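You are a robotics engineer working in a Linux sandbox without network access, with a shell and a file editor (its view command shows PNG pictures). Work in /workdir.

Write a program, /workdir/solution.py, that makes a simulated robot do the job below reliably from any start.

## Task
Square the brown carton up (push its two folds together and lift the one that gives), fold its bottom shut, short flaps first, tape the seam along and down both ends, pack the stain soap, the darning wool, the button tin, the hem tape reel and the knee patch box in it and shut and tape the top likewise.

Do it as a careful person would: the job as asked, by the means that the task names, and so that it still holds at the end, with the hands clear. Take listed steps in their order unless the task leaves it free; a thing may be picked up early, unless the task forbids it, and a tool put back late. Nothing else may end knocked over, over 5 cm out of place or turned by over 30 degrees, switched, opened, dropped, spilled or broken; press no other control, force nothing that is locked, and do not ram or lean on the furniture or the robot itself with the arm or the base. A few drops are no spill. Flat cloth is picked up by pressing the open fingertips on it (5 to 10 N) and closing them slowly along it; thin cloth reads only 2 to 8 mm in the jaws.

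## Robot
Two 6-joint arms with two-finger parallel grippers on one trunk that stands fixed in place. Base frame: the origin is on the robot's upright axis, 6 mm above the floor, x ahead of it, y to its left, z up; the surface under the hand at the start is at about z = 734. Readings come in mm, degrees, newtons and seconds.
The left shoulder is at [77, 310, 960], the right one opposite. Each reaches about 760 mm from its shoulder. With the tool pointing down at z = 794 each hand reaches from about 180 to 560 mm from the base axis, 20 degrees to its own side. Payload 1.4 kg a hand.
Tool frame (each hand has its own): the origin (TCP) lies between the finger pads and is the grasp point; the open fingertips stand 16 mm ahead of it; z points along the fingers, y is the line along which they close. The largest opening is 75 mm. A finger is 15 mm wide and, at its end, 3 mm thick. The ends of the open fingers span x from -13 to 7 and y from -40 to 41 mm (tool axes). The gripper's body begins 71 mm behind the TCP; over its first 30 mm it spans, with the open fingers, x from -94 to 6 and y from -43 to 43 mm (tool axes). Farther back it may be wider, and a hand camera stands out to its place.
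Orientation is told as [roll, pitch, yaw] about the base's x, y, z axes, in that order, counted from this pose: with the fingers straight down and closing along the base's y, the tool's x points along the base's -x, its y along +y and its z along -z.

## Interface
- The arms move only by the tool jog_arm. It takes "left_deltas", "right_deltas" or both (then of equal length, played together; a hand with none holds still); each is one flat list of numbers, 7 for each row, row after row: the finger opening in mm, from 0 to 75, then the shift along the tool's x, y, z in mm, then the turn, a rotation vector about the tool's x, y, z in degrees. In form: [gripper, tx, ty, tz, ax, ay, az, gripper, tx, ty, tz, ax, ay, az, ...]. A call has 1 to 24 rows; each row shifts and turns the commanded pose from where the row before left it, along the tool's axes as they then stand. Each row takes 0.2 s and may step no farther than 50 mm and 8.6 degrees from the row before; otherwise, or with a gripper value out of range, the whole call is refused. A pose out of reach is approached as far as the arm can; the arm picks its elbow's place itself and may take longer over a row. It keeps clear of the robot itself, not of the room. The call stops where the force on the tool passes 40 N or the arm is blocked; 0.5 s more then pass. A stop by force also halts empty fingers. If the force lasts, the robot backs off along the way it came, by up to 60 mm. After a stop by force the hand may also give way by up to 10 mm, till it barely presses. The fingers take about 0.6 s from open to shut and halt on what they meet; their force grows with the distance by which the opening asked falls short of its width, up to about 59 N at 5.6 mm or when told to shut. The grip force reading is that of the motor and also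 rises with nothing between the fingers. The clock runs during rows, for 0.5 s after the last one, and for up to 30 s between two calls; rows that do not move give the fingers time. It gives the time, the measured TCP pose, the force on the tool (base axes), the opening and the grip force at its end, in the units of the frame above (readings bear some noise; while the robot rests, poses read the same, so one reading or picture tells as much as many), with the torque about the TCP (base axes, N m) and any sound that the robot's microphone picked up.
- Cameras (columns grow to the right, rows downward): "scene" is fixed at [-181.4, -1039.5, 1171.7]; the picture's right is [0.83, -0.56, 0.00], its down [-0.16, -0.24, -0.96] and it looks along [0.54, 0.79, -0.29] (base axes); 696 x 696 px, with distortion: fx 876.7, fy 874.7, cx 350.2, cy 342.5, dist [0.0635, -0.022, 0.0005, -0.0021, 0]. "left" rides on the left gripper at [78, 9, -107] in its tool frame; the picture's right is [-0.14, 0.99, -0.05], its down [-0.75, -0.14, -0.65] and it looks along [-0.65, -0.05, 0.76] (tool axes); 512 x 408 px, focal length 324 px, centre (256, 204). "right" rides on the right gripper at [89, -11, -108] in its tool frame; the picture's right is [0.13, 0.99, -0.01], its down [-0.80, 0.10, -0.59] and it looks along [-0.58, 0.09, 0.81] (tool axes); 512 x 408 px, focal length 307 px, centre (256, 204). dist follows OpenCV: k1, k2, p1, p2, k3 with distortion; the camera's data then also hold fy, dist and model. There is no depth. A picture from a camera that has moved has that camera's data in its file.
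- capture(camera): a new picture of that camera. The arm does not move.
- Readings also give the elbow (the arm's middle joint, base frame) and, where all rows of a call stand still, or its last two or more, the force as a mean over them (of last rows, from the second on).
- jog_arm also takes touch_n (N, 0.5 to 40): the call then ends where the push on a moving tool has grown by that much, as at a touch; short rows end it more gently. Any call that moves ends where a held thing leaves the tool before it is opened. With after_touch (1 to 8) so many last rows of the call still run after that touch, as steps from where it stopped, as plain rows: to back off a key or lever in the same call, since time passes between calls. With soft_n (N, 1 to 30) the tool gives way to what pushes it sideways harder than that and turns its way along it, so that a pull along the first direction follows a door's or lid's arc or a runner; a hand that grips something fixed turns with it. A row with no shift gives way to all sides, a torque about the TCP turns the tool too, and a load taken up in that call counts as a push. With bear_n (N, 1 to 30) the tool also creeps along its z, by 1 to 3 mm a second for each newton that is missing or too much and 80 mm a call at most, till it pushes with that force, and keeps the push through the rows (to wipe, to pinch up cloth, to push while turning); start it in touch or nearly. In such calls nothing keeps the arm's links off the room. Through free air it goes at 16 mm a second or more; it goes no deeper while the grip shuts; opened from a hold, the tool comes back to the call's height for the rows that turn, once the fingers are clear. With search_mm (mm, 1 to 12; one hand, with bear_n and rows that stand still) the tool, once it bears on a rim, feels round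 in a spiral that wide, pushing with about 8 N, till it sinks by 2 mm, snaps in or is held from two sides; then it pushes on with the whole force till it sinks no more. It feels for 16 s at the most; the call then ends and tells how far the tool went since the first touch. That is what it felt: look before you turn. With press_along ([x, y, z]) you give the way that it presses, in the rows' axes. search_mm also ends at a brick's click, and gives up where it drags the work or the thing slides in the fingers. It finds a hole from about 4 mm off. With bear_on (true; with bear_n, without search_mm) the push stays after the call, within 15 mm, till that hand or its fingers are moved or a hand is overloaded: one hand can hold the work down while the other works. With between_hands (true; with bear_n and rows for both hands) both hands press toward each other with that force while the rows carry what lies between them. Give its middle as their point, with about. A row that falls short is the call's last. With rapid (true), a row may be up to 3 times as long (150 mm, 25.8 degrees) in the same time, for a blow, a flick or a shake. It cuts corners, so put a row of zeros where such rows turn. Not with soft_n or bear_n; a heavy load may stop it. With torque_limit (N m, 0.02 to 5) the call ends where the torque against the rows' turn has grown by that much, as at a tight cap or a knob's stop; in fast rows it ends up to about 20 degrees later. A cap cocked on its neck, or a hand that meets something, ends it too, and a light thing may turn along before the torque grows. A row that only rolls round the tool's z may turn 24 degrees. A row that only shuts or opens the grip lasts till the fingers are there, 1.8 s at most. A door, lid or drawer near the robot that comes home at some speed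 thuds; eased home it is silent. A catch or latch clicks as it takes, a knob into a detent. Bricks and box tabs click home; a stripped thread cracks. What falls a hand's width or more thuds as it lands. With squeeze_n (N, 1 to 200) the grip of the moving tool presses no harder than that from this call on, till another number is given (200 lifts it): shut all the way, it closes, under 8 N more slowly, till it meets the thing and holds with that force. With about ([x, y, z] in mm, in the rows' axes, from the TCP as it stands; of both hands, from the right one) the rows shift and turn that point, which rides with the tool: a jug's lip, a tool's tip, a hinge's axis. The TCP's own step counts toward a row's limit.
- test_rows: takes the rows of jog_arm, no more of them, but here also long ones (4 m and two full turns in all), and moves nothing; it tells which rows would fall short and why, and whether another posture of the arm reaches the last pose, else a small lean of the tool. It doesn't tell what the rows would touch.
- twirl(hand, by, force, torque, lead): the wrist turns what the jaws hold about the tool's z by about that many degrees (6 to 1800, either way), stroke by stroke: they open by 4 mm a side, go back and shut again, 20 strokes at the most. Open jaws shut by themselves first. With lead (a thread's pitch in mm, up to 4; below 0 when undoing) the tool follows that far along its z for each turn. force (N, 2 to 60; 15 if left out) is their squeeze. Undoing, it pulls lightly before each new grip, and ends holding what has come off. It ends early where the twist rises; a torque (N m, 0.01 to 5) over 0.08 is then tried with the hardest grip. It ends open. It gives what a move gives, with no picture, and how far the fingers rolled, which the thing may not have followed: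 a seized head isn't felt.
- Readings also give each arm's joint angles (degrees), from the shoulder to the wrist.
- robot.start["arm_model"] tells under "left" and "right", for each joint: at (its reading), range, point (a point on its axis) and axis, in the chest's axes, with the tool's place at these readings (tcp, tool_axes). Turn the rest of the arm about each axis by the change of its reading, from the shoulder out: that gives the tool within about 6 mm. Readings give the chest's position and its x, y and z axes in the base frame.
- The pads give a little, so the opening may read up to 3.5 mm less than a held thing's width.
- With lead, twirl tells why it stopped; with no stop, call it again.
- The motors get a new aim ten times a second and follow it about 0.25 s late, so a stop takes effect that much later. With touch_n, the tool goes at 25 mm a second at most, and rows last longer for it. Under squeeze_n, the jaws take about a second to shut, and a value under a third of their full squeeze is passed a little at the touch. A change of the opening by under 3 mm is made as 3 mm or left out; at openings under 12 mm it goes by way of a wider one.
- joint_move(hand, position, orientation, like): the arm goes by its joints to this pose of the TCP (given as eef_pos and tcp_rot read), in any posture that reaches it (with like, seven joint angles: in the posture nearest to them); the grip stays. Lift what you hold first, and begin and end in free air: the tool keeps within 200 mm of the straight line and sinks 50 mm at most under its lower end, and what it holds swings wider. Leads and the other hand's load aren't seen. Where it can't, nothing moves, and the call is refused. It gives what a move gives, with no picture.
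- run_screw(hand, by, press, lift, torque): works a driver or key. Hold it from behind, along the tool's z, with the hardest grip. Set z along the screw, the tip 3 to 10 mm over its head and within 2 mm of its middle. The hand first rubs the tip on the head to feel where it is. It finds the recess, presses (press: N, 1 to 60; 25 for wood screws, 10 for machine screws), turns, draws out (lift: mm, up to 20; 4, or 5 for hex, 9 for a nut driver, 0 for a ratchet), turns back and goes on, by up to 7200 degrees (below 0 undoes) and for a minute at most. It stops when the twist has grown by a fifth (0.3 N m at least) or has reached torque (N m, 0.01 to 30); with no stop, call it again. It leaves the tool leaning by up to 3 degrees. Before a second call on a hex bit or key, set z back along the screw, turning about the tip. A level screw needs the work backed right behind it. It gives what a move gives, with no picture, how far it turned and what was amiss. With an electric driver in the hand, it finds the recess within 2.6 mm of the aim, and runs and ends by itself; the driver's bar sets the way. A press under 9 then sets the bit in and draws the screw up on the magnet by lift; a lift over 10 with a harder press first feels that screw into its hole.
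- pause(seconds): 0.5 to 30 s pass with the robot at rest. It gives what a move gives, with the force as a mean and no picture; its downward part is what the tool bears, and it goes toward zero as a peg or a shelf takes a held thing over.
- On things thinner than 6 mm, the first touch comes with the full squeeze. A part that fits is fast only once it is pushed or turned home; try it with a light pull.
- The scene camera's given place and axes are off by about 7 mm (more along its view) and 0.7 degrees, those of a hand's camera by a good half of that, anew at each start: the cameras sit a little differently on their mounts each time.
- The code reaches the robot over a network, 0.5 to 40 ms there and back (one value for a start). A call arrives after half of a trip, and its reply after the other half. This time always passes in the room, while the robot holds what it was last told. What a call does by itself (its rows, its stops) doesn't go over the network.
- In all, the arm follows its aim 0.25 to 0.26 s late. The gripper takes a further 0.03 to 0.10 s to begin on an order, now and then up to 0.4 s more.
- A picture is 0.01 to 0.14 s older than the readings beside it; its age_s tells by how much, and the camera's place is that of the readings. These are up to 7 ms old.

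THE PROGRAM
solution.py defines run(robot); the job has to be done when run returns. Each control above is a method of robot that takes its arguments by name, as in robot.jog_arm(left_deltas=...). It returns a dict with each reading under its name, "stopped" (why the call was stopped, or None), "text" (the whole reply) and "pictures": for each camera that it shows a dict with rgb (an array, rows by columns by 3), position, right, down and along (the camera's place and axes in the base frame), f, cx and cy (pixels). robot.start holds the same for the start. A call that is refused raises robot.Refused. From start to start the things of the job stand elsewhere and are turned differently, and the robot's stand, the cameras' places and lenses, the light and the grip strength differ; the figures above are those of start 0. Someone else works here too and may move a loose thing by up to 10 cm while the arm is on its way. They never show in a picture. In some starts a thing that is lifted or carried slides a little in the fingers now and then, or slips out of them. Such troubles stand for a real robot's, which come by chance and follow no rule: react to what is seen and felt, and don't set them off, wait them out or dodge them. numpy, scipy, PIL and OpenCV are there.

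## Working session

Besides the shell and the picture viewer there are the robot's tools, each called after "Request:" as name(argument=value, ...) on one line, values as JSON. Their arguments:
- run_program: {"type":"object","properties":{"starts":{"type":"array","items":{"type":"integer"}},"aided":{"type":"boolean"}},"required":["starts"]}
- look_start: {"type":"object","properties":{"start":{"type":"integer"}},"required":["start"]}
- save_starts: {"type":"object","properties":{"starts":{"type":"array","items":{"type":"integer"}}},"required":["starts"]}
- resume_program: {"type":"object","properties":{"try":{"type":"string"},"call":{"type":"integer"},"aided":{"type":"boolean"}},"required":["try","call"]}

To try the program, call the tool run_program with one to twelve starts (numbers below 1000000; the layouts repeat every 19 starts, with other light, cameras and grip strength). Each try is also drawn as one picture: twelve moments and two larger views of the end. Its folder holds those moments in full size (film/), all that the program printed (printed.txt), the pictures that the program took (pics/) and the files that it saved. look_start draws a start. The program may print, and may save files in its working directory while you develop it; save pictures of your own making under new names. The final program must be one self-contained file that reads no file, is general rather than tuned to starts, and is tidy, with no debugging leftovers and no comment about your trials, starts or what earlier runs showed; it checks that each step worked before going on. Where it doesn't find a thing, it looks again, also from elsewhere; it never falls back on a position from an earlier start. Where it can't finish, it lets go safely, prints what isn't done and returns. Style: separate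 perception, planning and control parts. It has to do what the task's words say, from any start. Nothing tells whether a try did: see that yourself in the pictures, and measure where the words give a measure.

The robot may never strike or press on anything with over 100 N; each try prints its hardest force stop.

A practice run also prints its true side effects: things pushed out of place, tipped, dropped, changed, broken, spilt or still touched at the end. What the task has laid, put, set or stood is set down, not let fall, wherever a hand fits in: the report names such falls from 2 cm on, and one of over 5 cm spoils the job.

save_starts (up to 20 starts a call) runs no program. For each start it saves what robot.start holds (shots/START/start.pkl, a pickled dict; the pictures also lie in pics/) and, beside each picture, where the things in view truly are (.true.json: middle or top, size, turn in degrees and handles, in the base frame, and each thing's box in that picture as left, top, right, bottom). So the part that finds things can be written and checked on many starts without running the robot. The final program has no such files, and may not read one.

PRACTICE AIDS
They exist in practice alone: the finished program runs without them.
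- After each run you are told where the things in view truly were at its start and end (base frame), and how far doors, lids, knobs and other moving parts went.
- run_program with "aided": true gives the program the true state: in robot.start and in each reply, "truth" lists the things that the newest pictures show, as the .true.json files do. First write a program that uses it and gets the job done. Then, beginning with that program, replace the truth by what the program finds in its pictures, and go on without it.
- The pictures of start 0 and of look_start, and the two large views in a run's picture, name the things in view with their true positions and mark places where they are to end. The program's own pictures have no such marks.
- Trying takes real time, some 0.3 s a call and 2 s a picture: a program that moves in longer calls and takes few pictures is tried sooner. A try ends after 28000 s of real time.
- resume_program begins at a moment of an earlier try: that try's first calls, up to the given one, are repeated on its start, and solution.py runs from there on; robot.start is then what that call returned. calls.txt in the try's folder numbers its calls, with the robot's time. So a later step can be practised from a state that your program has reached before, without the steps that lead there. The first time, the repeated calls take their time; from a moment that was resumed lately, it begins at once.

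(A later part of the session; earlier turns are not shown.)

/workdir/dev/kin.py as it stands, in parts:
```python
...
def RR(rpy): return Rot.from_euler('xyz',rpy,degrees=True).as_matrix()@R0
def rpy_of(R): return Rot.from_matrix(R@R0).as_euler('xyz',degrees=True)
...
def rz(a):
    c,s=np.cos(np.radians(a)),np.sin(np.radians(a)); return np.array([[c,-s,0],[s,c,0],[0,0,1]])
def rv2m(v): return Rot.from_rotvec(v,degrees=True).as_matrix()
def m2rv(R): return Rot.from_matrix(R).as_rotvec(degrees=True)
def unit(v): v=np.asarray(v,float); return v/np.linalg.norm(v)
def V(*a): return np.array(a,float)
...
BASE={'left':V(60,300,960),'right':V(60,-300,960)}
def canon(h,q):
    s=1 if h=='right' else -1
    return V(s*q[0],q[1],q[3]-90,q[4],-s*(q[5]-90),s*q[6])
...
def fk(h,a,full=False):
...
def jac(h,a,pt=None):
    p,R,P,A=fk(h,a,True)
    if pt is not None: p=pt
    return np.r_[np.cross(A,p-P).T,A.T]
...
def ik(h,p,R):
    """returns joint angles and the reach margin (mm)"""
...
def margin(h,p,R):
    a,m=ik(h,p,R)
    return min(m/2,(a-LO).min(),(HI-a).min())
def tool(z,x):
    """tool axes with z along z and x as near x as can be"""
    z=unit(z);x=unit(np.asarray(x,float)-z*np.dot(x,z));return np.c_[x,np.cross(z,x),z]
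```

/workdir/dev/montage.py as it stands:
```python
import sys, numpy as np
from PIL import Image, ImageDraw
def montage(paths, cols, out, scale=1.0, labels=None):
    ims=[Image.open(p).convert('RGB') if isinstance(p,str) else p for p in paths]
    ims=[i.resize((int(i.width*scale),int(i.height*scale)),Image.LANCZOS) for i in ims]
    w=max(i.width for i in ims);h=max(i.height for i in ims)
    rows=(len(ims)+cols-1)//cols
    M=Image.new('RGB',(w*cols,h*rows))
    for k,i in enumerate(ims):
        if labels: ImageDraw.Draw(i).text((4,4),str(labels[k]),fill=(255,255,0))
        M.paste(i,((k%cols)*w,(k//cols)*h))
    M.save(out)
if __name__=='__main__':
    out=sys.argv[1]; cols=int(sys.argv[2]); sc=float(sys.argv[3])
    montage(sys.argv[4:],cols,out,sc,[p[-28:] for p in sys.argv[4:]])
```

Request:
run_program(starts=[7], aided=true)

```text
start 7: the program ran to its end; ended at 34 s after 27 calls; force stops 0; side effects: parcel wool is still touched; picture: runs/004_start7/film.png
truly, at the start (base frame, mm): brown carton middle [497.0, -123.0, 749.0], turned -88.0 degrees; stain soap middle [374.0, 167.0, 768.0], turned 13.0 degrees; brown carton inside top [452.0, -125.0, 826.0], turned -88.0 degrees; darning wool middle [472.0, 114.0, 774.0], turned 96.0 degrees; button tin middle [396.0, 86.0, 767.0], turned 166.0 degrees; hem tape reel middle [459.0, 180.0, 768.0], turned -138.0 degrees; knee patch box middle [573.0, 154.0, 765.0], turned 73.0 degrees; brown carton left bottom flap middle [411.0, -91.0, 756.0], turned to 0.0 degrees (shut 90.0, open 0.0); brown carton front bottom flap middle [408.0, -126.0, 749.0], turned to 0.0 degrees (shut 90.0, open 0.0); brown carton left wall middle [495.0, -88.0, 756.0], turned to 2.0 degrees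 (shut 90.0, open 0.0); brown carton back bottom flap middle [413.0, -276.0, 759.0], turned to 0.0 degrees (shut 90.0, open 0.0); brown carton right bottom flap middle [418.0, -311.0, 752.0], turned to -0.0 degrees (shut 90.0, open 0.0); brown carton back wall middle [502.0, -273.0, 759.0], turned to 178.0 degrees (shut 90.0, open 0.0); brown carton left top flap middle [580.0, -85.0, 756.0], turned to 0.0 degrees (shut 90.0, open 0.0); brown carton front top flap middle [585.0, -120.0, 749.0], turned to 0.0 degrees (shut 90.0, open 0.0); brown carton right wall middle [503.0, -308.0, 752.0], turned to 2.0 degrees (shut 90.0, open 0.0)
truly, at the end (base frame, mm): brown carton middle [505.0, -101.0, 749.0], turned -92.0 degrees; stain soap middle [374.0, 168.0, 768.0], turned 13.0 degrees; brown carton inside top [460.0, -99.0, 826.0], turned -92.0 degrees; darning wool middle [472.0, 115.0, 774.0], turned 96.0 degrees; button tin middle [396.0, 87.0, 767.0], turned 166.0 degrees; hem tape reel middle [459.0, 180.0, 768.0], turned -138.0 degrees; knee patch box middle [573.0, 154.0, 765.0], turned 73.0 degrees; goods board middle [474.0, 135.0, 751.0], turned -74.0 degrees; brown carton right wall middle [499.0, -286.0, 752.0], turned to 2.0 degrees (shut 90.0, open 0.0); brown carton back wall middle [500.0, -251.0, 759.0], turned to 178.0 degrees (shut 90.0, open 0.0); brown carton right bottom flap middle [414.0, -283.0, 752.0], turned to 0.0 degrees (shut 90.0, open 0.0); brown carton back bottom flap middle [411.0, -248.0, 759.0], turned to 0.0 degrees (shut 90.0, open 0.0); brown carton right top flap middle [584.0, -288.0, 752.0], turned to 0.0 degrees (shut 90.0, open 0.0); brown carton back top flap middle [589.0, -253.0, 759.0], turned to 0.0 degrees (shut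 90.0, open 0.0); brown carton left wall middle [506.0, -66.0, 756.0], turned to 2.0 degrees (shut 90.0, open 0.0); brown carton left bottom flap middle [421.0, -63.0, 756.0], turned to 0.0 degrees (shut 90.0, open 0.0)
truly, parts that move: brown carton left bottom flap turns from 90 (shut) to 0 (open) degrees: 0 at the start, 0 to 0 on the way, 0 at the end; brown carton front bottom flap turns from 90 (shut) to 0 (open) degrees: 0 at the start, 0 to 0 on the way, 0 at the end; brown carton left wall turns from 90 (shut) to 0 (open) degrees: 2 at the start, 2 to 2 on the way, 2 at the end; brown carton back bottom flap turns from 90 (shut) to 0 (open) degrees: 0 at the start, 0 to 0 on the way, 0 at the end; brown carton right bottom flap turns from 90 (shut) to 0 (open) degrees: -0 at the start, -0 to -0 on the way, 0 at the end; brown carton back wall turns from 90 (shut) to 0 (open) degrees: 178 at the start, 178 to 178 on the way, 178 at the end; brown carton left top flap turns from 90 (shut) to 0 (open) degrees: 0 at the start, 0 to 0 on the way, 0 at the end; brown carton front top flap turns from 90 (shut) to 0 (open) degrees: 0 at the start, 0 to 0 on the way, 0 at the end
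```

```bash
cd /workdir; cat $(dev/last)/log.txt; cat > dev/pics.py <<'E'
import sys,glob,os,subprocess
sys.path.insert(0,'/workdir/dev')
from montage import *
import argparse
ap=argparse.ArgumentParser();ap.add_argument('-r',default=None);ap.add_argument('-c',type=int,default=3);ap.add_argument('-w',type=int,default=512);ap.add_argument('-k',default='');ap.add_argument('-b',default=None);ap.add_argument('-s',default=':');ap.add_argument('-o',default='a')
a=ap.parse_args()
d=glob.glob('/workdir/runs/%s_*'%a.r)[0] if a.r else subprocess.getoutput('/workdir/dev/last')
fs=sorted(glob.glob(d+'/pics/*.png'),key=lambda f:int(os.path.basename(f).split('_')[0]))
fs=[f for f in fs if '/000_' not in f and a.k in os.path.basename(f)]
fs=eval('fs[%s]'%a.s) if ':' in a.s else [fs[i] for i in eval('[%s]'%a.s)]
ims=[]
for f in fs:
    i=Image.open(f)
    if 'scene' in f:
        if a.b: i=i.crop(eval(a.b))
    else: i=i.rotate(180)
    ims.append(i.resize((a.w,int(a.w*i.height/i.width)),Image.LANCZOS))
montage(ims,a.c,'/workdir/view/%s.png'%a.o,1,[os.path.basename(f) for f in fs])
E
python3 dev/pics.py -b 80,180,480,500
```

```text
  !! margin right -19.5 (array([-24. ,  79.6, -76.2, 105.9,  34.2, -32. ]), np.float64(-38.97802448844095))
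  # 1 None ['right hand out of reach, approached as far as the arm can: row 14 (row 14: joint 4 at its end (1 is at the shoulder); short by 17.0 mm and 2.0 degrees)']
  !! margin right -18.2 (array([-23.5,  90.6, -76.2,  94.6,  34.3, -31.4]), np.float64(-27.34750970001778))
2 down l p [468.9  71.3 785.4] dp [-23.5  63.1  36.1] dq [  4.8 -13.4  13.9   5.5   4.1   8.3] F [ 0.1 -0.6  2.1] op 0.0
2 down r p [ 477.6 -371.9  783.7] dp [-29.5  40.9  29.2] dq [  4.9 -24.6  39.8 -22.5  -5.2   7.8] F [-1.8  1.8  2.2] op 0.0
2  t6 walls RBL    2  178    2 | bot LRFB    0   -0    ?    0 | top    ?    ?    ?    0 | {'centre': [497.0, -123.0, 749.0], 'yaw': -88.0, 'tilt': 0}
  !! margin right -12.6 (array([-19.5,  89.8, -76.2,  92.8,  35.5, -26.8]), np.float64(-8.107546883051214))
3 push l p [469.3  71.2 785.3] dp [-23.1  63.   36. ] dq [  4.8 -13.4  13.9   5.4   4.1   8.3] F [ 0.2 -0.9  2.1] op 0.0
3 push r p [ 467.1 -341.   771.4] dp [-38.6  31.8  10.9] dq [  4.  -26.4  48.5 -26.6  -5.9   7. ] F [ 7.1 -5.8  1.7] op 0.0
3  t9 walls RBL    2  178    2 | bot LRFB    0    0    0    0 | top    ?    ?    ?    0 | {'centre': [503.0, -104.0, 753.0], 'yaw': -91.0, 'tilt': 2}
  !! margin right -6.9 (array([-19.1,  87.4, -76.2,  94.9,  35.6, -26.3]), np.float64(-6.86330925279492))
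7 arc10 r p [ 467.8 -330.4  779.9] dp [-37.8  38.5  -2.8] dq [  4.9 -25.5  49.3 -28.6  -5.7   7.3] F [ 6.8 -2.7 -2.1] op 0.0
7  t10 walls RBL    2  178    2 | bot LRFB    0    0    ?    0 | top    ?    0    ?    0 | {'centre': [505.0, -101.0, 749.0], 'yaw': -92.0, 'tilt': 0}
  !! margin right -8.7 (array([-18.4,  85.1, -76.2,  96.7,  35.9, -25.4]), np.float64(-4.861741990097698))
8 arc20 r p [ 473.5 -322.2  797.7] dp [-31.8  39.1  -5.9] dq [  5.3 -25.9  49.9 -30.4  -5.8   7.7] F [ 7.1 -2.6 -1.7] op 0.0
8  t11 walls RBL    2  178    2 | bot LRFB    0    0    ?    0 | top    ?    0    ?    0 | {'centre': [505.0, -101.0, 749.0], 'yaw': -92.0, 'tilt': 0}
  !! margin right -10.1 (array([-17.2,  82.9, -76.2,  98.1,  36.2, -24. ]), np.float64(-2.1619585029541213))
9 arc30 r p [ 475.5 -309.4  815. ] dp [-29.4  40.8  -7.5] dq [  5.7 -26.4  50.7 -31.4  -5.8   8. ] F [ 7.4 -2.4 -2.5] op 0.0
9  t13 walls RBL    2  178    2 | bot LRFB    0    0    ?    0 | top    ?    0    ?    0 | {'centre': [505.0, -101.0, 749.0], 'yaw': -92.0, 'tilt': 0}
10  t13 walls RBL    2  178    2 | bot LRFB    0    0    ?    0 | top    ?    0    ?    0 | {'centre': [505.0, -101.0, 749.0], 'yaw': -92.0, 'tilt': 0}
  !! margin right -10.5 (array([-15.7,  77.2, -68.5,  95. ,  36.5, -22.3]), np.float64(1.1665597775908054))
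11 arc40 r p [ 475.7 -293.6  830.6] dp [-28.7  42.7  -8.3] dq [  6.1 -23.1  43.9 -27.9  -5.9   8.5] F [ 7.9 -1.7 -1.4] op 0.0
11  t14 walls RBL    2  178    2 | bot LRFB    0    0    ?    0 | top    ?    0    ?    0 | {'centre': [505.0, -101.0, 749.0], 'yaw': -92.0, 'tilt': 0}
  !! margin right -5.6 (array([-14. ,  71.5, -60.2,  91.1,  36.9, -20.1]), np.float64(5.044165196330425))
12 arc50 r p [ 473.3 -276.3  840.7] dp [-30.6  43.7 -11.7] dq [  6.5 -19.3  36.8 -24.   -6.1   8.8] F [ 6.2 -2.1 -0.7] op 0.0
12  t15 walls RBL    2  178    2 | bot LRFB    0    0    ?    0 | top    ?    0    ?    0 | {'centre': [505.0, -101.0, 749.0], 'yaw': -92.0, 'tilt': 0}
  !! margin right -2.2 (array([-12. ,  67.3, -54.4,  88. ,  37.3, -17.7]), np.float64(9.380285180873045))
13 arc60 r p [ 473.  -256.   851.7] dp [-30.2  45.9 -11. ] dq [  7.  -16.8  31.5 -21.   -6.3   9.2] F [ 8.1 -2.5 -0.9] op 0.0
13  t16 walls RBL    2  178    2 | bot LRFB    0    0    ?    0 | top    ?    0    ?    0 | {'centre': [505.0, -101.0, 749.0], 'yaw': -92.0, 'tilt': 0}
  !! margin right 0.9 (array([ -9.8,  64. , -49.4,  84.8,  37.7, -15. ]), np.float64(14.071955834910113))
14 arc70 r p [ 467.9 -235.8  856.9] dp [-34.7  46.8 -12.6] dq [  7.3 -14.7  27.7 -18.   -6.6   9.4] F [ 8.  -2.4 -0.9] op 0.0
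14  t18 walls RBL    2  178    2 | bot LRFB    0    0    ?    0 | top    ?    0    ?    0 | {'centre': [505.0, -101.0, 749.0], 'yaw': -92.0, 'tilt': 0}
15 arc80 r p [ 465.  -215.5  858.5] dp [-36.9  47.2 -14.3] dq [  7.6 -13.   24.8 -16.1  -6.8   9.7] F [ 8.3 -0.2 -1.1] op 0.0
15  t19 walls RBL    2  178    2 | bot LRFB    0    0    0    0 | top    ?    ?    ?    0 | {'centre': [505.0, -101.0, 749.0], 'yaw': -92.0, 'tilt': 0}
16 arc90 r p [ 465.2 -195.2  855.7] dp [-36.   47.7 -16.8] dq [  7.9 -11.2  22.  -15.   -7.1   9.7] F [ 7.1 -1.6  0.3] op 0.0
16  t20 walls RBL    2  178    2 | bot LRFB    0    0    0    0 | top    ?    ?    ?    0 | {'centre': [505.0, -101.0, 749.0], 'yaw': -92.0, 'tilt': 0}
17  t20 walls RBL    2  178    2 | bot LRFB    0    0    0    0 | top    ?    ?    ?    0 | {'centre': [505.0, -101.0, 749.0], 'yaw': -92.0, 'tilt': 0}
20 arc80 r p [ 467.9 -209.2  855.6] dp [-34.   53.5 -17.2] dq [  8.3 -13.2  25.8 -18.3  -6.8  11.4] F [ 2.   0.9 -1.4] op 0.0
20  t22 walls RBL    2  178    2 | bot LRFB    0    0    0    0 | top    ?    ?    ?    0 | {'centre': [505.0, -101.0, 749.0], 'yaw': -92.0, 'tilt': 0}
21 arc70 r p [ 466.  -228.6  855.7] dp [-36.6  54.  -13.8] dq [  8.1 -15.9  30.1 -20.3  -6.5  11.1] F [-2.8  0.6 -2.4] op 0.0
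21  t23 walls RBL    2  178    2 | bot LRFB    0    0    ?    0 | top    ?    0    ?    0 | {'centre': [505.0, -101.0, 749.0], 'yaw': -92.0, 'tilt': 0}
  !! margin right 0.0 (array([-12. ,  67.3, -54.4,  88. ,  37.3, -17.7]), np.float64(9.380285180873045))
22 arc60 r p [ 468.9 -248.1  859.3] dp [-34.3  53.8  -3.4] dq [  7.8 -19.1  33.9 -22.1  -6.2  11.1] F [-5.5  1.  -0.7] op 0.0
22  t24 walls RBL    2  178    2 | bot LRFB    0    0    ?    0 | top    ?    0    ?    0 | {'centre': [505.0, -101.0, 749.0], 'yaw': -92.0, 'tilt': 0}
  !! margin right -3.1 (array([-14. ,  71.5, -60.2,  91.1,  36.9, -20.1]), np.float64(5.044165196330425))
23 arc50 r p [ 471.8 -267.5  860.9] dp [-32.1  52.5   8.5] dq [  7.4 -23.1  38.8 -24.3  -5.8  10.6] F [-7.5  2.  -1. ] op 0.0
23  t26 walls RBL    2  178    2 | bot LRFB    0    0    ?    0 | top    ?    0    ?    0 | {'centre': [505.0, -101.0, 749.0], 'yaw': -92.0, 'tilt': 0}
  !! margin right -7.0 (array([-15.7,  77.2, -68.5,  95. ,  36.5, -22.3]), np.float64(1.1665597775908054))
24 arc40 r p [ 473.1 -284.1  850.5] dp [-31.3  52.2  11.6] dq [  7.  -26.7  45.8 -27.7  -5.4  10.3] F [-7.3  2.  -0.3] op 0.0
24  t27 walls RBL    2  178    2 | bot LRFB    0    0    ?    0 | top    ?    0    ?    0 | {'centre': [505.0, -101.0, 749.0], 'yaw': -92.0, 'tilt': 0}
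  !! margin right -10.5 (array([-17.2,  82.9, -76.2,  98.1,  36.2, -24. ]), np.float64(-2.1619585029541213))
25 arc30 r p [ 472.9 -298.9  836.9] dp [-32.   51.3  14.4] dq [  6.7 -30.1  52.7 -30.8  -5.2   9.8] F [-6.6  3.2  0.6] op 0.0
25  t28 walls RBL    2  178    2 | bot LRFB    0    0    ?    0 | top    ?    0    ?    0 | {'centre': [505.0, -101.0, 749.0], 'yaw': -92.0, 'tilt': 0}
27  t34 walls RBL    2  178    2 | bot LRFB    0    0    ?    0 | top    ?    0    ?    0 | {'centre': [505.0, -101.0, 749.0], 'yaw': -92.0, 'tilt': 0}
```

View /workdir/view/a.png

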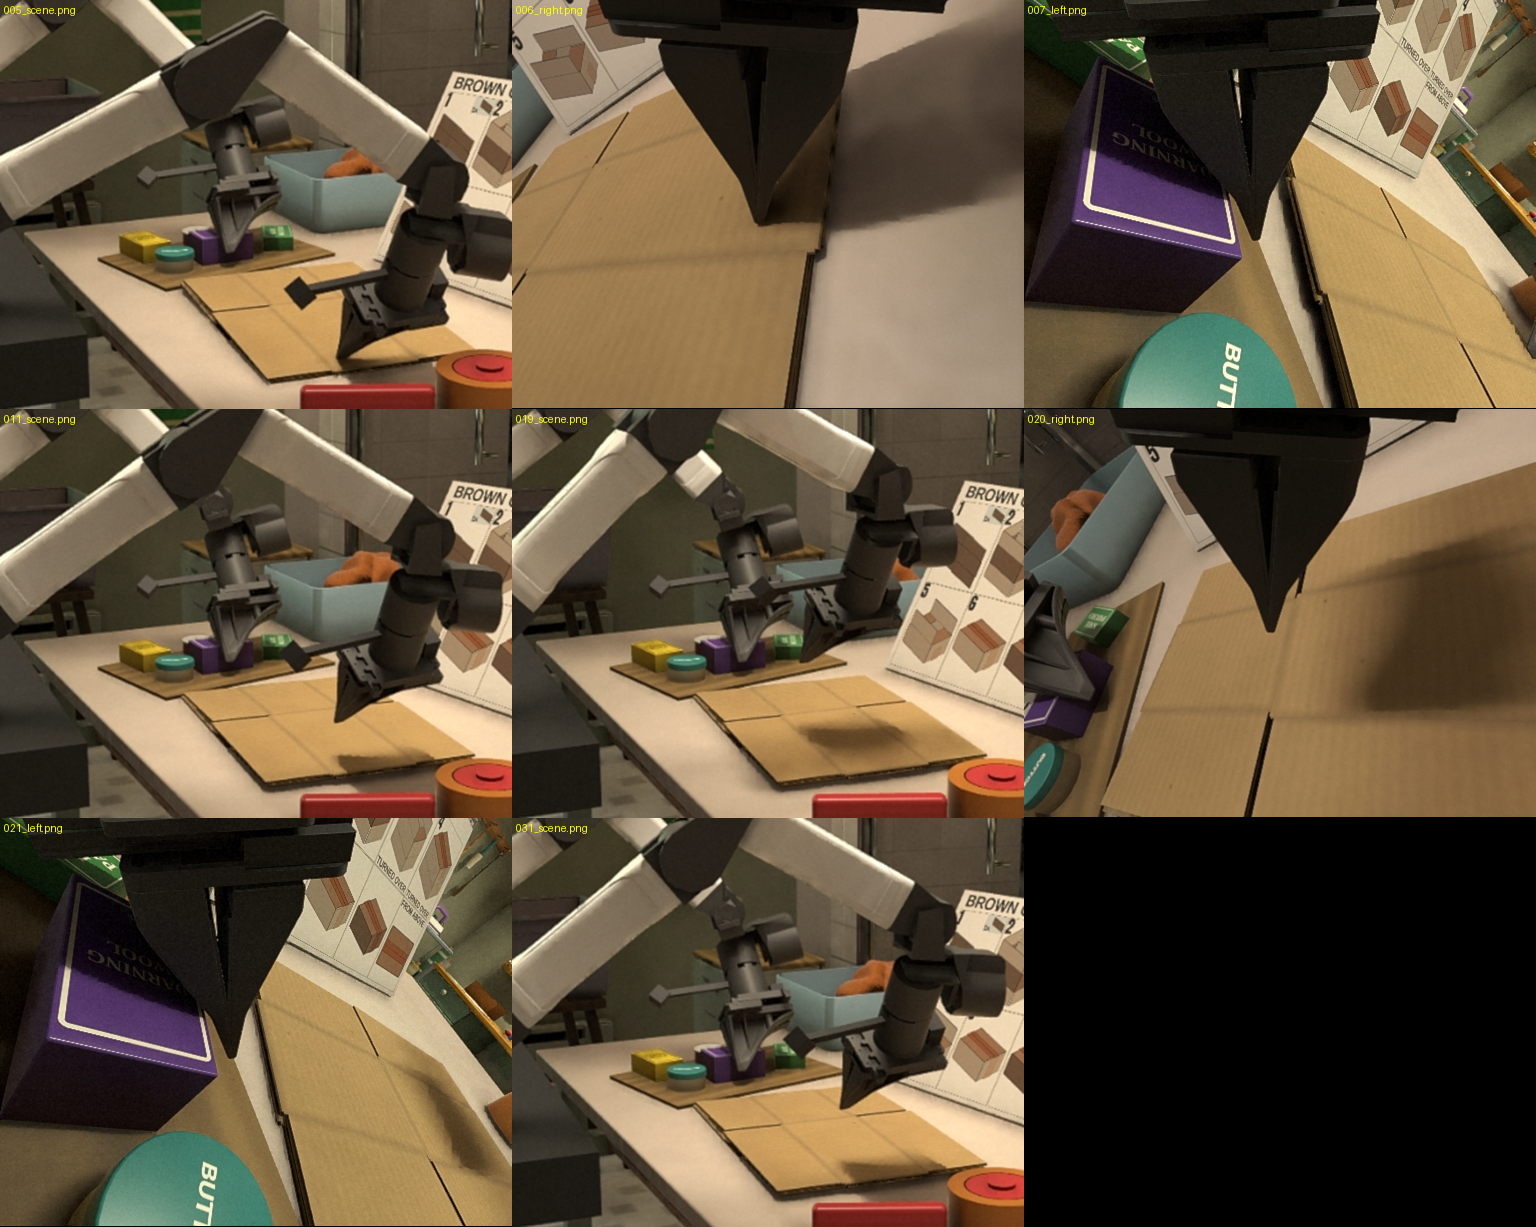

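```bash
cd /workdir; cat > dev/bot.py <<'E'
import numpy as np, pickle, time, json, os, sys
from kin import *
np.set_printoptions(precision=1,suppress=True,linewidth=200)
HANDS=('left','right')
Z=V(0,0,1)
KP=V(80,80,80,10,10,10)
FR=V(.25,1.15,1.0,1.15,.7,.8)
def tip(p,R,g=None,off=(0,0,16)): return (np.asarray(p,float)-R@V(*off),R,g)
def lean(h,p,z,x,g=None,m=8,off=(0,0,16)):
    R0_=tool(z,x);rad=unit((np.asarray(p,float)-BASE[h])*V(1,1,0));ax=unit(np.cross(R0_[:,2],rad))
    for a in range(0,90):
        t=tip(p,rv2m(ax*a)@R0_,g,off)
        if margin(h,*t[:2])>=m: return t
    raise ValueError(('unreachable',h,p,ik(h,*tip(p,R0_,g,off)[:2])))
class Bot:
    def __init__(s,robot):
        s.robot=robot; s.r=dict(robot.start); s.log=[]; s.n=0; s.dry=hasattr(robot,'dry')
        s.f=sys.stdout if s.dry else open('log.txt','w')
        s.vars={}
        key='/workdir/dev/states/%s.pkl'%s.key()
        if s.r['time']>0 and os.path.exists(key):
            s.cmd,s.aim,s.ff,s.g,s.n,s.vars,_=pickle.load(open(key,'rb'))
        else:
            s.cmd={h:s.pose(h) for h in HANDS}; s.aim=dict(s.cmd); s.ff={h:np.zeros(6) for h in HANDS}
            s.g={h:75. for h in HANDS}
    def key(s): return '%.1f_%s_%s'%(s.r['time'],s.r['left_eef_pos'][0],s.r['right_eef_pos'][1])
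    def mark(s,name):
        s.call('pause',seconds=0.5)
        if s.dry: return
        os.makedirs('/workdir/dev/states',exist_ok=True)
        st=(s.cmd,s.aim,s.ff,s.g,s.n,s.vars,{k:v for k,v in s.r.items() if k!='pictures'})
        for k in(s.key(),name): pickle.dump(st,open('/workdir/dev/states/%s.pkl'%k,'wb'))
        s.P('MARK',name,os.path.basename(os.getcwd()),s.n)
    def P(s,*a): print(*a,file=s.f,flush=True)
    def pose(s,h): return V(*s.r[h+'_eef_pos']),RR(s.r[h+'_tcp_rot'])
    def tip(s,h): p,R=s.pose(h); return p+16*R[:,2]
    def q(s,h): return canon(h,s.r[h+'_joint angles'])
    def F(s,h): return V(*s.r[h+'_wrist_force'])
    def call(s,name,**k):
        r=getattr(s.robot,name)(**k); s.n+=1
        s.r.update(r)
        e={a:b for a,b in r.items() if a!='pictures'}
        e['pictures']={c:{a:b for a,b in p.items() if a!='rgb'} for c,p in r['pictures'].items()}
        s.log.append((name,k,e))
        known=('time','left_','right_','chest','left joints allow','right joints allow','taken')
        ex=[l for l in r['text'].split('\n') if l and not l.startswith(known)]
        if ex: s.P('  #',s.n,ex)
        return r
    def save(s):
        if not s.dry: pickle.dump(dict(log=s.log),open('log.pkl','wb'))
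    def cap(s,*cs):
        for c in cs: p=s.call('capture',camera=c)['pictures'].get(c)
        return p
    def T(s): return {t['name'].replace('brown carton ',''):t for t in s.r.get('truth',[])}
    def resync(s,h):
        q=s.q(h);J=jac(h,q);J[:3]/=1000
        tau=J.T@np.r_[s.F(h),s.r[h+'_moment']]
        s.cmd[h]=fk(h,q-np.degrees(tau/KP)); s.aim[h]=s.cmd[h]; s.ff[h]=np.zeros(6)
    def play(s,paths,**kw):
        """paths: hand -> list of (p,R,g)"""
        n=max(len(v) for v in paths.values())
        for i in range(0,n,24):
            a={}
            for h,v in paths.items():
                p,R=s.cmd[h];rows=[];q0=ik(h,*s.aim[h])[0]
                for k in range(i,min(n,i+24)):
                    p1,R1,g=v[min(k,len(v)-1)]
                    s.aim[h]=(p1,R1);q1,m=ik(h,p1,R1)
                    if margin(h,p1,R1)<2: raise ValueError(('margin',h,k,n,p1,q1,m))
                    s.ff[h]=np.clip(s.ff[h]+(q1-q0)*3,-FR,FR);q0=q1
                    p1,R1=fk(h,q1+s.ff[h])
                    if g is not None: s.g[h]=g
                    rows+=[s.g[h],*(R.T@(p1-p)),*m2rv(R.T@R1)];p,R=p1,R1
                s.cmd[h]=(p,R);a[h+'_deltas']=[float(x) for x in rows]
            if s.dry: s.robot.aim=s.aim
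            r=s.call('jog_arm',**a,**kw)
            s.log[-1][2]['cmd']=dict(s.cmd);s.log[-1][2]['aim']=dict(s.aim)
            if r['stopped'] or 'out of reach' in r['text']:
                for h in paths: s.resync(h)
                break
        return r
    def go(s,step=30,rot=4.5,n=1,kw={},hold=0,joint=False,**tg):
        T={}
        for h,t in tg.items():
            t=list(t)+[None]*(3-len(t))
            p0,Ra=s.aim[h];p=p0 if t[0] is None else np.asarray(t[0],float);R=Ra if t[1] is None else t[1]
            rv=m2rv(Ra.T@R);T[h]=(p0,Ra,p,rv,t[2])
            n=int(max(n,np.ceil(np.linalg.norm(p-p0)/step),np.ceil(np.linalg.norm(rv)/rot)))
        paths={h:[(p0+(p-p0)*min(k,n)/n,Ra@rv2m(rv*min(k,n)/n),g) for k in range(1,n+1+hold)] for h,(p0,Ra,p,rv,g) in T.items()}
        if joint:
            for h,(p0,Ra,p,rv,g) in T.items():
                qa=ik(h,p0,Ra)[0];qb=ik(h,*paths[h][-1][:2])[0]
                paths[h]=[(*fk(h,qa+(qb-qa)*min(k,n)/n),g) for k in range(1,n+1+hold)]
        return s.play(paths,**kw)
    def show(s,tag,*hs):
        o=[]
        for h in hs or HANDS:
            p,R=s.pose(h);pc,Rc=s.aim[h]
            I=lambda v:np.round(v).astype(int)
            o+=[h[0].upper(),'tip',I(s.tip(h))]+(['q',I(s.q(h))] if s.dry else ['dp',I(p-pc),'dr',I(m2rv(R@Rc.T)),'F',I(s.F(h)),'op',s.r[h+'_opening']])
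        s.P(s.n,tag,*o)
    def ang(s,tag=''):
        if s.dry: return
        T=s.T()
        g=lambda n: '%.0f'%T[n]['now'] if n in T else '?'
        s.P(s.n,tag,'t%.0f'%s.r['time'],'W',*[g(n+' wall') for n in('right','left')],'| botLRFB',*[g(n+' bottom flap') for n in('left','right','front','back')],'| top',*[g(n+' top flap') for n in('left','right','front','back')],'|',*[(v) for k,v in T.get('brown carton',T.get('inside',{})).items() if k in('centre','top','yaw','tilt')])
class Dry:
    dry=True
    def __init__(s,what):
        if str(what).isdigit():
            s.start=pickle.load(open(f'/workdir/shots/{what}/start.pkl','rb'));T={}
            for c in ['scene','left','right']:
                for t in json.load(open(f'/workdir/shots/{what}/pics/000_{c}.true.json'))['things']: T.setdefault(t['name'],t)
            s.start['truth']=list(T.values())
        else: s.start=pickle.load(open(f'/workdir/dev/states/{what}.pkl','rb'))[-1]
        s.aim={}
    def reply(s,**k):
        r=dict(text='',stopped=None,pictures={})
        for h,(p,R) in s.aim.items():
            a=ik(h,p,R)[0];g=1 if h=='right' else -1
            r[h+'_eef_pos']=list(p);r[h+'_tcp_rot']=list(rpy_of(R));r[h+'_joint angles']=[g*a[0],a[1],0,a[2]+90,a[3],90-g*a[4],g*a[5]]
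            d=np.reshape(k.get(h+'_deltas',np.zeros(7)),(-1,7))
            assert np.linalg.norm(d[:,1:4],axis=1).max()<50 and np.linalg.norm(d[:,4:],axis=1).max()<8.6,d
        return r
    jog_arm=pause=capture=reply
if __name__=='__main__':
    import importlib; getattr(importlib.import_module(sys.argv[1]),(sys.argv[3:] or ['run'])[0])(Dry(sys.argv[2]))
E
cat > dev/e2.py <<'E'
from bot import *
def run(robot):
    b=Bot(robot); T=b.T()
    c=V(*T['brown carton']['centre']); zt=T['brown carton']['foot_top_z'][0]; c[2]=zt
    u=rz(T['brown carton']['yaw'])[:,0]; v=np.cross(Z,u)
    b.vars.update(c=c,u=u,v=v)
    L=lambda p: lean('left',p,u*.7-Z+.4*v,-v,0); R=lambda p: lean('right',p,-u*.7-Z+.4*v,-v,0)
    b.go(left=L(c-125*u+100*Z),right=R(c+285*u+100*Z),joint=True); 
    b.go(left=L(c-122*u-4*Z),right=R(c+280*u-0*Z),step=15,hold=2); b.show('down'); b.ang()
    b.go(right=R(c+235*u+1*Z),step=5,hold=2); b.show('push'); b.ang()
    b.cap('scene','right','left')
    arc=lambda a:R(c+100*u+(135-a*.2)*(np.cos(np.radians(a))*u+np.sin(np.radians(a))*Z))
    for a in range(10,91,10):
        b.go(right=arc(a),step=6); b.show('arc%d'%a,'right'); b.ang()
    b.cap('right','left','scene')
    b.mark('sq90')
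    for a in range(80,29,-10):
        b.go(right=arc(a),step=6); b.ang(a)
    b.call('pause',seconds=5); b.ang()
    b.save()
E
python3 dev/bot.py e2 7
```

```text
2 down L tip [493  -1 744] q [-25  51   4   1 -20 -39] R tip [ 507 -403  748] q [-26  62 -23  49  39 -21]
3 push L tip [493  -1 744] q [-25  51   4   1 -20 -39] R tip [ 505 -358  749] q [-21  57 -12  40  39 -15]
7 arc10 R tip [ 505 -354  771] q [-20  54 -12  42  39 -15]
8 arc20 R tip [ 505 -346  793] q [-20  51 -11  44  38 -13]
9 arc30 R tip [ 504 -335  812] q [-18  47 -10  45  38 -12]
10 arc40 R tip [ 504 -320  830] q [-16  44  -9  46  38 -10]
11 arc50 R tip [ 503 -303  844] q [-14  42  -8  45  38  -7]
12 arc60 R tip [ 503 -284  855] q [-12  39  -6  44  37  -4]
13 arc70 R tip [ 502 -264  862] q [-9 37 -4 43 37 -1]
14 arc80 R tip [ 501 -244  865] q [-7 36 -3 41 36  2]
15 arc90 R tip [ 500 -223  865] q [-4 35 -1 38 35  5]
```

Request:
run_program(starts=[7], aided=true)

```text
start 7: the program ran to its end; ended at 36 s after 26 calls; force stops 0; side effects: parcel is still touched; parcel right is still touched; parcel wool is still touched; picture: runs/005_start7/film.png
truly, at the start (base frame, mm): brown carton middle [497.0, -123.0, 749.0], turned -88.0 degrees; stain soap middle [374.0, 167.0, 768.0], turned 13.0 degrees; brown carton inside top [452.0, -125.0, 826.0], turned -88.0 degrees; darning wool middle [472.0, 114.0, 774.0], turned 96.0 degrees; button tin middle [396.0, 86.0, 767.0], turned 166.0 degrees; hem tape reel middle [459.0, 180.0, 768.0], turned -138.0 degrees; knee patch box middle [573.0, 154.0, 765.0], turned 73.0 degrees; brown carton left bottom flap middle [411.0, -91.0, 756.0], turned to 0.0 degrees (shut 90.0, open 0.0); brown carton front bottom flap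 middle [408.0, -126.0, 749.0], turned to 0.0 degrees (shut 90.0, open 0.0); brown carton left wall middle [495.0, -88.0, 756.0], turned to 2.0 degrees (shut 90.0, open 0.0); brown carton back bottom flap middle [413.0, -276.0, 759.0], turned to 0.0 degrees (shut 90.0, open 0.0); brown carton right bottom flap middle [418.0, -311.0, 752.0], turned to -0.0 degrees (shut 90.0, open 0.0); brown carton back wall middle [502.0, -273.0, 759.0], turned to 178.0 degrees (shut 90.0, open 0.0); brown carton left top flap middle [580.0, -85.0, 756.0], turned to 0.0 degrees (shut 90.0, open 0.0); brown carton front top flap middle [585.0, -120.0, 749.0], turned to 0.0 degrees (shut 90.0, open 0.0); brown carton right wall middle [503.0, -308.0, 752.0], turned to 2.0 degrees (shut 90.0, open 0.0)
truly, at the end (base frame, mm): brown carton middle [502.0, -102.0, 768.0], turned -87.0 degrees; stain soap middle [374.0, 168.0, 768.0], turned 13.0 degrees; brown carton inside top [458.0, -91.0, 844.0], turned -87.0 degrees; darning wool middle [472.0, 118.0, 774.0], turned 96.0 degrees; button tin middle [396.0, 87.0, 767.0], turned 166.0 degrees; hem tape reel middle [459.0, 180.0, 768.0], turned -138.0 degrees; knee patch box middle [573.0, 154.0, 765.0], turned 73.0 degrees; brown carton left wall middle [501.0, -66.0, 769.0], turned to 2.0 degrees (shut 90.0, open 0.0); brown carton right wall middle [510.0, -284.0, 802.0], turned to 2.0 degrees (shut 90.0, open 0.0); brown carton left bottom flap middle [416.0, -70.0, 770.0], turned to 0.0 degrees (shut 90.0, open 0.0); brown carton right bottom flap middle [425.0, -287.0, 802.0], turned to -0.0 degrees (shut 90.0, open 0.0); goods board middle [474.0, 135.0, 751.0], turned -74.0 degrees; brown carton back wall middle [509.0, -248.0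, 802.0], turned to 178.0 degrees (shut 90.0, open 0.0); brown carton right top flap middle [595.0, -280.0, 801.0], turned to -0.0 degrees (shut 90.0, open 0.0); brown carton left top flap middle [586.0, -63.0, 768.0], turned to 0.0 degrees (shut 90.0, open 0.0); brown carton front bottom flap middle [414.0, -106.0, 769.0], turned to -0.0 degrees (shut 90.0, open 0.0)
truly, parts that move: brown carton left bottom flap turns from 90 (shut) to 0 (open) degrees: 0 at the start, 0 to 0 on the way, 0 at the end; brown carton front bottom flap turns from 90 (shut) to 0 (open) degrees: 0 at the start, 0 to 0 on the way, -0 at the end; brown carton left wall turns from 90 (shut) to 0 (open) degrees: 2 at the start, 2 to 2 on the way, 2 at the end; brown carton back bottom flap turns from 90 (shut) to 0 (open) degrees: 0 at the start, 0 to 0 on the way, 0 at the end; brown carton right bottom flap turns from 90 (shut) to 0 (open) degrees: -0 at the start, -0 to -0 on the way, -0 at the end; brown carton back wall turns from 90 (shut) to 0 (open) degrees: 178 at the start, 178 to 178 on the way, 178 at the end; brown carton left top flap turns from 90 (shut) to 0 (open) degrees: 0 at the start, 0 to 0 on the way, 0 at the end; brown carton front top flap turns from 90 (shut) to 0 (open) degrees: 0 at the start, 0 to 0 on the way, 0 at the end
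2 down L tip [494   0 748] q [-25  50   4   1 -20 -39] R tip [ 505 -405  750] q [-26  62 -23  50  39 -22]
3 push L tip [494   0 748] q [-25  51   4   1 -20 -39] R tip [ 508 -373  750] q [-22  56 -12  39  37 -15]
7 arc10 R tip [ 504 -365  759] q [-21  55 -12  41  37 -15]
8 arc20 R tip [ 507 -363  782] q [-21  52 -12  43  36 -14]
9 arc30 R tip [ 510 -360  802] q [-20  48 -11  43  35 -13]
10 arc40 R tip [ 512 -356  820] q [-19  45 -10  43  33 -11]
11 arc50 R tip [ 515 -351  835] q [-18  42  -9  43  31  -9]
12 arc60 R tip [ 528 -345  851] q [-16  39  -8  39  29  -7]
13 arc70 R tip [ 538 -338  863] q [-14  36  -6  36  27  -4]
14 arc80 R tip [ 550 -331  872] q [-12  35  -4  32  24  -1]
15 arc90 R tip [ 563 -324  881] q [-10  33  -3  28  21   1]
```

```bash
cd /workdir; cat $(dev/last)/log.txt; python3 dev/pics.py -b 80,180,480,500
```

```text
cat: /workdir/runs/005_start7/log.txt: No such file or directory
```

View /workdir/view/a.png

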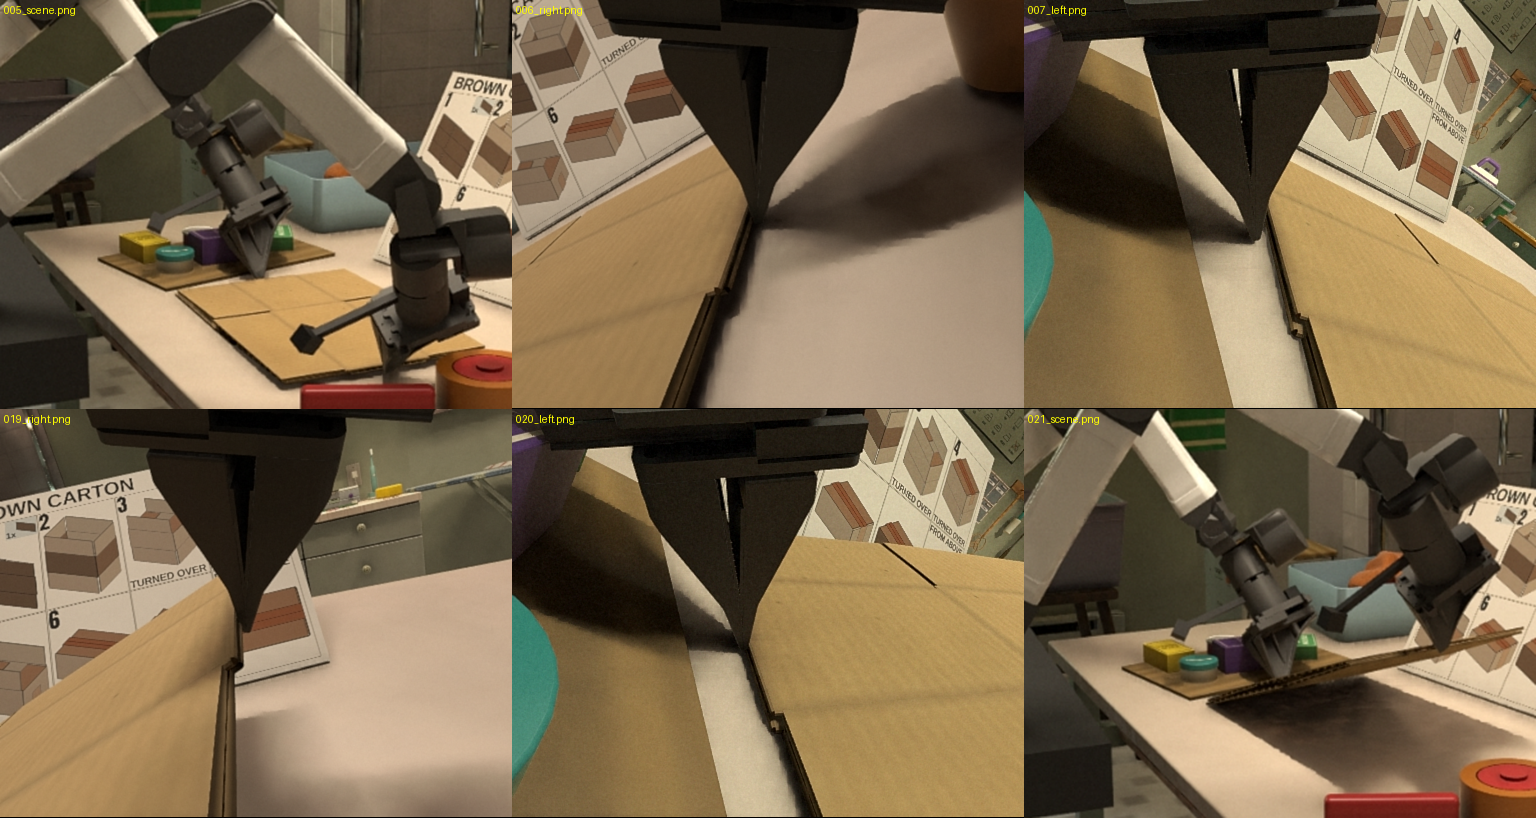

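```bash
cd /workdir; python3 - <<'E'
s=open('/workdir/dev/bot.py').read()
s=s.replace("s.dry=hasattr(robot,'dry')","s.dry=type(robot).__name__=='Dry'")
s=s.replace("s.vars={}\n","s.vars={'f':{h:np.zeros(6) for h in HANDS}}\n")
s=s.replace("p1,R1,g=v[min(k,len(v)-1)]\n","p1,R1,g,*f=v[min(k,len(v)-1)]\n                    if f: s.vars['f'][h]=np.r_[f[0],np.zeros(6-len(f[0]))]\n")
s=s.replace("p1,R1=fk(h,q1+s.ff[h])\n","J=jac(h,q1,p1+16*R1[:,2]);J[:3]/=1000;qc=q1+s.ff[h]+np.degrees(J.T@s.vars['f'][h]/KP)\n                    p1,R1=fk(h,qc)\n                    if min((qc-LO).min(),(HI-qc).min(),qc[2]+68)<0: raise ValueError(('cmd margin',h,k,qc))\n")
s=s.replace("joint=False,**tg):","joint=False,fl=None,fr=None,**tg):")
s=s.replace("        return s.play(paths,**kw)\n","""        for h,f in(('left',fl),('right',fr)):
            if f is not None:
                f=np.r_[f,np.zeros(6-len(f))];f0=s.vars['f'][h]
                paths[h]=[(*e,f0+(f-f0)*min(k+1,n)/n) for k,e in enumerate(paths[h])]
        return s.play(paths,**kw)
""")
open('/workdir/dev/bot.py','w').write(s)
E
cat > dev/e2.py <<'E'
from bot import *
def run(robot):
    b=Bot(robot); T=b.T()
    c=V(*T['brown carton']['centre']); zt=T['brown carton']['foot_top_z'][0]; c[2]=zt
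    u=rz(T['brown carton']['yaw'])[:,0]; v=np.cross(Z,u)
    L=lambda p: lean('left',p,u*.7-Z+.4*v,-v,0); R=lambda p: lean('right',p,-u*.7-Z+.4*v,-v,0)
    b.go(left=L(c-125*u+100*Z),right=R(c+285*u+100*Z),joint=True); 
    b.go(left=L(c-122*u+1*Z),right=R(c+280*u+1*Z),step=15,hold=2,fl=-2*Z); b.show('down'); b.ang()
    b.go(left=(None,),right=R(c+250*u+2*Z),step=5,hold=2,fr=-u*1); b.show('push'); b.ang()
    b.go(left=(None,),right=(None,),n=5,fr=-u*6,fl=u*6-2*Z); b.show('push'); b.ang()
    o=c-122*u+1*Z;d=unit(u+.12*Z)
    b.vars.update(c=c,u=u,v=v,o=o,d=d)
    b.go(left=(None,),right=R(o+372*d),step=5,fr=-d*6,fl=d*6-1*Z); b.show('lift'); b.ang()
    b.mark('lift')
    for f in range(9,37,3):
        b.go(left=(None,),right=(None,),n=3,fr=-d*f,fl=d*f-1*Z); b.show(f); b.ang()
        if b.r['stopped'] or b.T()['right wall']['now']>10: break
    b.cap('right','left','scene')
    b.mark('gave')
    b.save()
E
python3 dev/bot.py e2 7 | tail -3
```

```text
14 30 L tip [493  -1 749] q [-25  51   4   2 -20 -39] R tip [ 506 -370  793] q [-22  53 -17  49  39 -17]
15 33 L tip [493  -1 749] q [-25  51   4   2 -20 -39] R tip [ 506 -370  793] q [-22  53 -17  49  39 -17]
16 36 L tip [493  -1 749] q [-25  51   4   2 -20 -39] R tip [ 506 -370  793] q [-22  53 -17  49  39 -17]
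```

Request:
run_program(starts=[7], aided=true)

```text
start 7: the program ran to its end; ended at 24 s after 18 calls; force stops 0; side effects: parcel right is still touched; parcel is still touched; picture: runs/006_start7/film.png
truly, at the start (base frame, mm): brown carton middle [497.0, -123.0, 749.0], turned -88.0 degrees; stain soap middle [374.0, 167.0, 768.0], turned 13.0 degrees; brown carton inside top [452.0, -125.0, 826.0], turned -88.0 degrees; darning wool middle [472.0, 114.0, 774.0], turned 96.0 degrees; button tin middle [396.0, 86.0, 767.0], turned 166.0 degrees; hem tape reel middle [459.0, 180.0, 768.0], turned -138.0 degrees; knee patch box middle [573.0, 154.0, 765.0], turned 73.0 degrees; brown carton left bottom flap middle [411.0, -91.0, 756.0], turned to 0.0 degrees (shut 90.0, open 0.0); brown carton front bottom flap middle [408.0, -126.0, 749.0], turned to 0.0 degrees (shut 90.0, open 0.0); brown carton left wall middle [495.0, -88.0, 756.0], turned to 2.0 degrees (shut 90.0, open 0.0); brown carton back bottom flap middle [413.0, -276.0, 759.0], turned to 0.0 degrees (shut 90.0, open 0.0); brown carton right bottom flap middle [418.0, -311.0, 752.0], turned to -0.0 degrees (shut 90.0, open 0.0); brown carton back wall middle [502.0, -273.0, 759.0], turned to 178.0 degrees (shut 90.0, open 0.0); brown carton left top flap middle [580.0, -85.0, 756.0], turned to 0.0 degrees (shut 90.0, open 0.0); brown carton front top flap middle [585.0, -120.0, 749.0], turned to 0.0 degrees (shut 90.0, open 0.0); brown carton right wall middle [503.0, -308.0, 752.0], turned to 2.0 degrees (shut 90.0, open 0.0)
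truly, at the end (base frame, mm): brown carton middle [465.0, -190.0, 790.0], turned -90.0 degrees; stain soap middle [374.0, 167.0, 768.0], turned 13.0 degrees; brown carton inside top [420.0, -218.0, 861.0], turned -90.0 degrees; darning wool middle [472.0, 114.0, 774.0], turned 96.0 degrees; button tin middle [396.0, 86.0, 767.0], turned 166.0 degrees; brown carton right wall middle [464.0, -265.0, 821.0], turned to 135.0 degrees (shut 90.0, open 0.0); brown carton left wall middle [466.0, -57.0, 901.0], turned to 135.0 degrees (shut 90.0, open 0.0); brown carton right top flap middle [549.0, -265.0, 820.0], turned to 0.2 degrees (shut 90.0, open 0.0); brown carton right bottom flap middle [379.0, -264.0, 821.0], turned to -0.4 degrees (shut 90.0, open 0.0); brown carton left bottom flap middle [381.0, -57.0, 901.0], turned to 0.0 degrees (shut 90.0, open 0.0); brown carton back wall middle [465.0, -132.0, 931.0], turned to 45.0 degrees (shut 90.0, open 0.0); brown carton left top flap middle [551.0, -59.0, 901.0], turned to 1.4 degrees (shut 90.0, open 0.0); brown carton front bottom flap middle [376.0, -190.0, 791.0], turned to 1.2 degrees (shut 90.0, open 0.0); brown carton front top flap middle [554.0, -191.0, 791.0], turned to 1.1 degrees (shut 90.0, open 0.0); brown carton back bottom flap middle [376.0, -131.0, 931.0], turned to 0.2 degrees (shut 90.0, open 0.0); brown carton back top flap middle [554.0, -133.0, 931.0], turned to 0.3 degrees (shut 90.0, open 0.0)
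truly, parts that move: brown carton left bottom flap turns from 90 (shut) to 0 (open) degrees: 0 at the start, 0 to 0 on the way, 0 at the end; brown carton front bottom flap turns from 90 (shut) to 0 (open) degrees: 0 at the start, 0 to 1.3 on the way, 1.2 at the end; brown carton left wall turns from 90 (shut) to 0 (open) degrees: 2 at the start, 2 to 135 on the way, 135 at the end; brown carton back bottom flap turns from 90 (shut) to 0 (open) degrees: 0 at the start, 0 to 0.2 on the way, 0.2 at the end; brown carton right bottom flap turns from 90 (shut) to 0 (open) degrees: -0 at the start, -0.4 to -0 on the way, -0.4 at the end; brown carton back wall turns from 90 (shut) to 0 (open) degrees: 178 at the start, 45 to 178 on the way, 45 at the end; brown carton left top flap turns from 90 (shut) to 0 (open) degrees: 0 at the start, 0 to 1.4 on the way, 1.4 at the end; brown carton front top flap turns from 90 (shut) to 0 (open) degrees: 0 at the start, 0 to 1.2 on the way, 1.1 at the end
```

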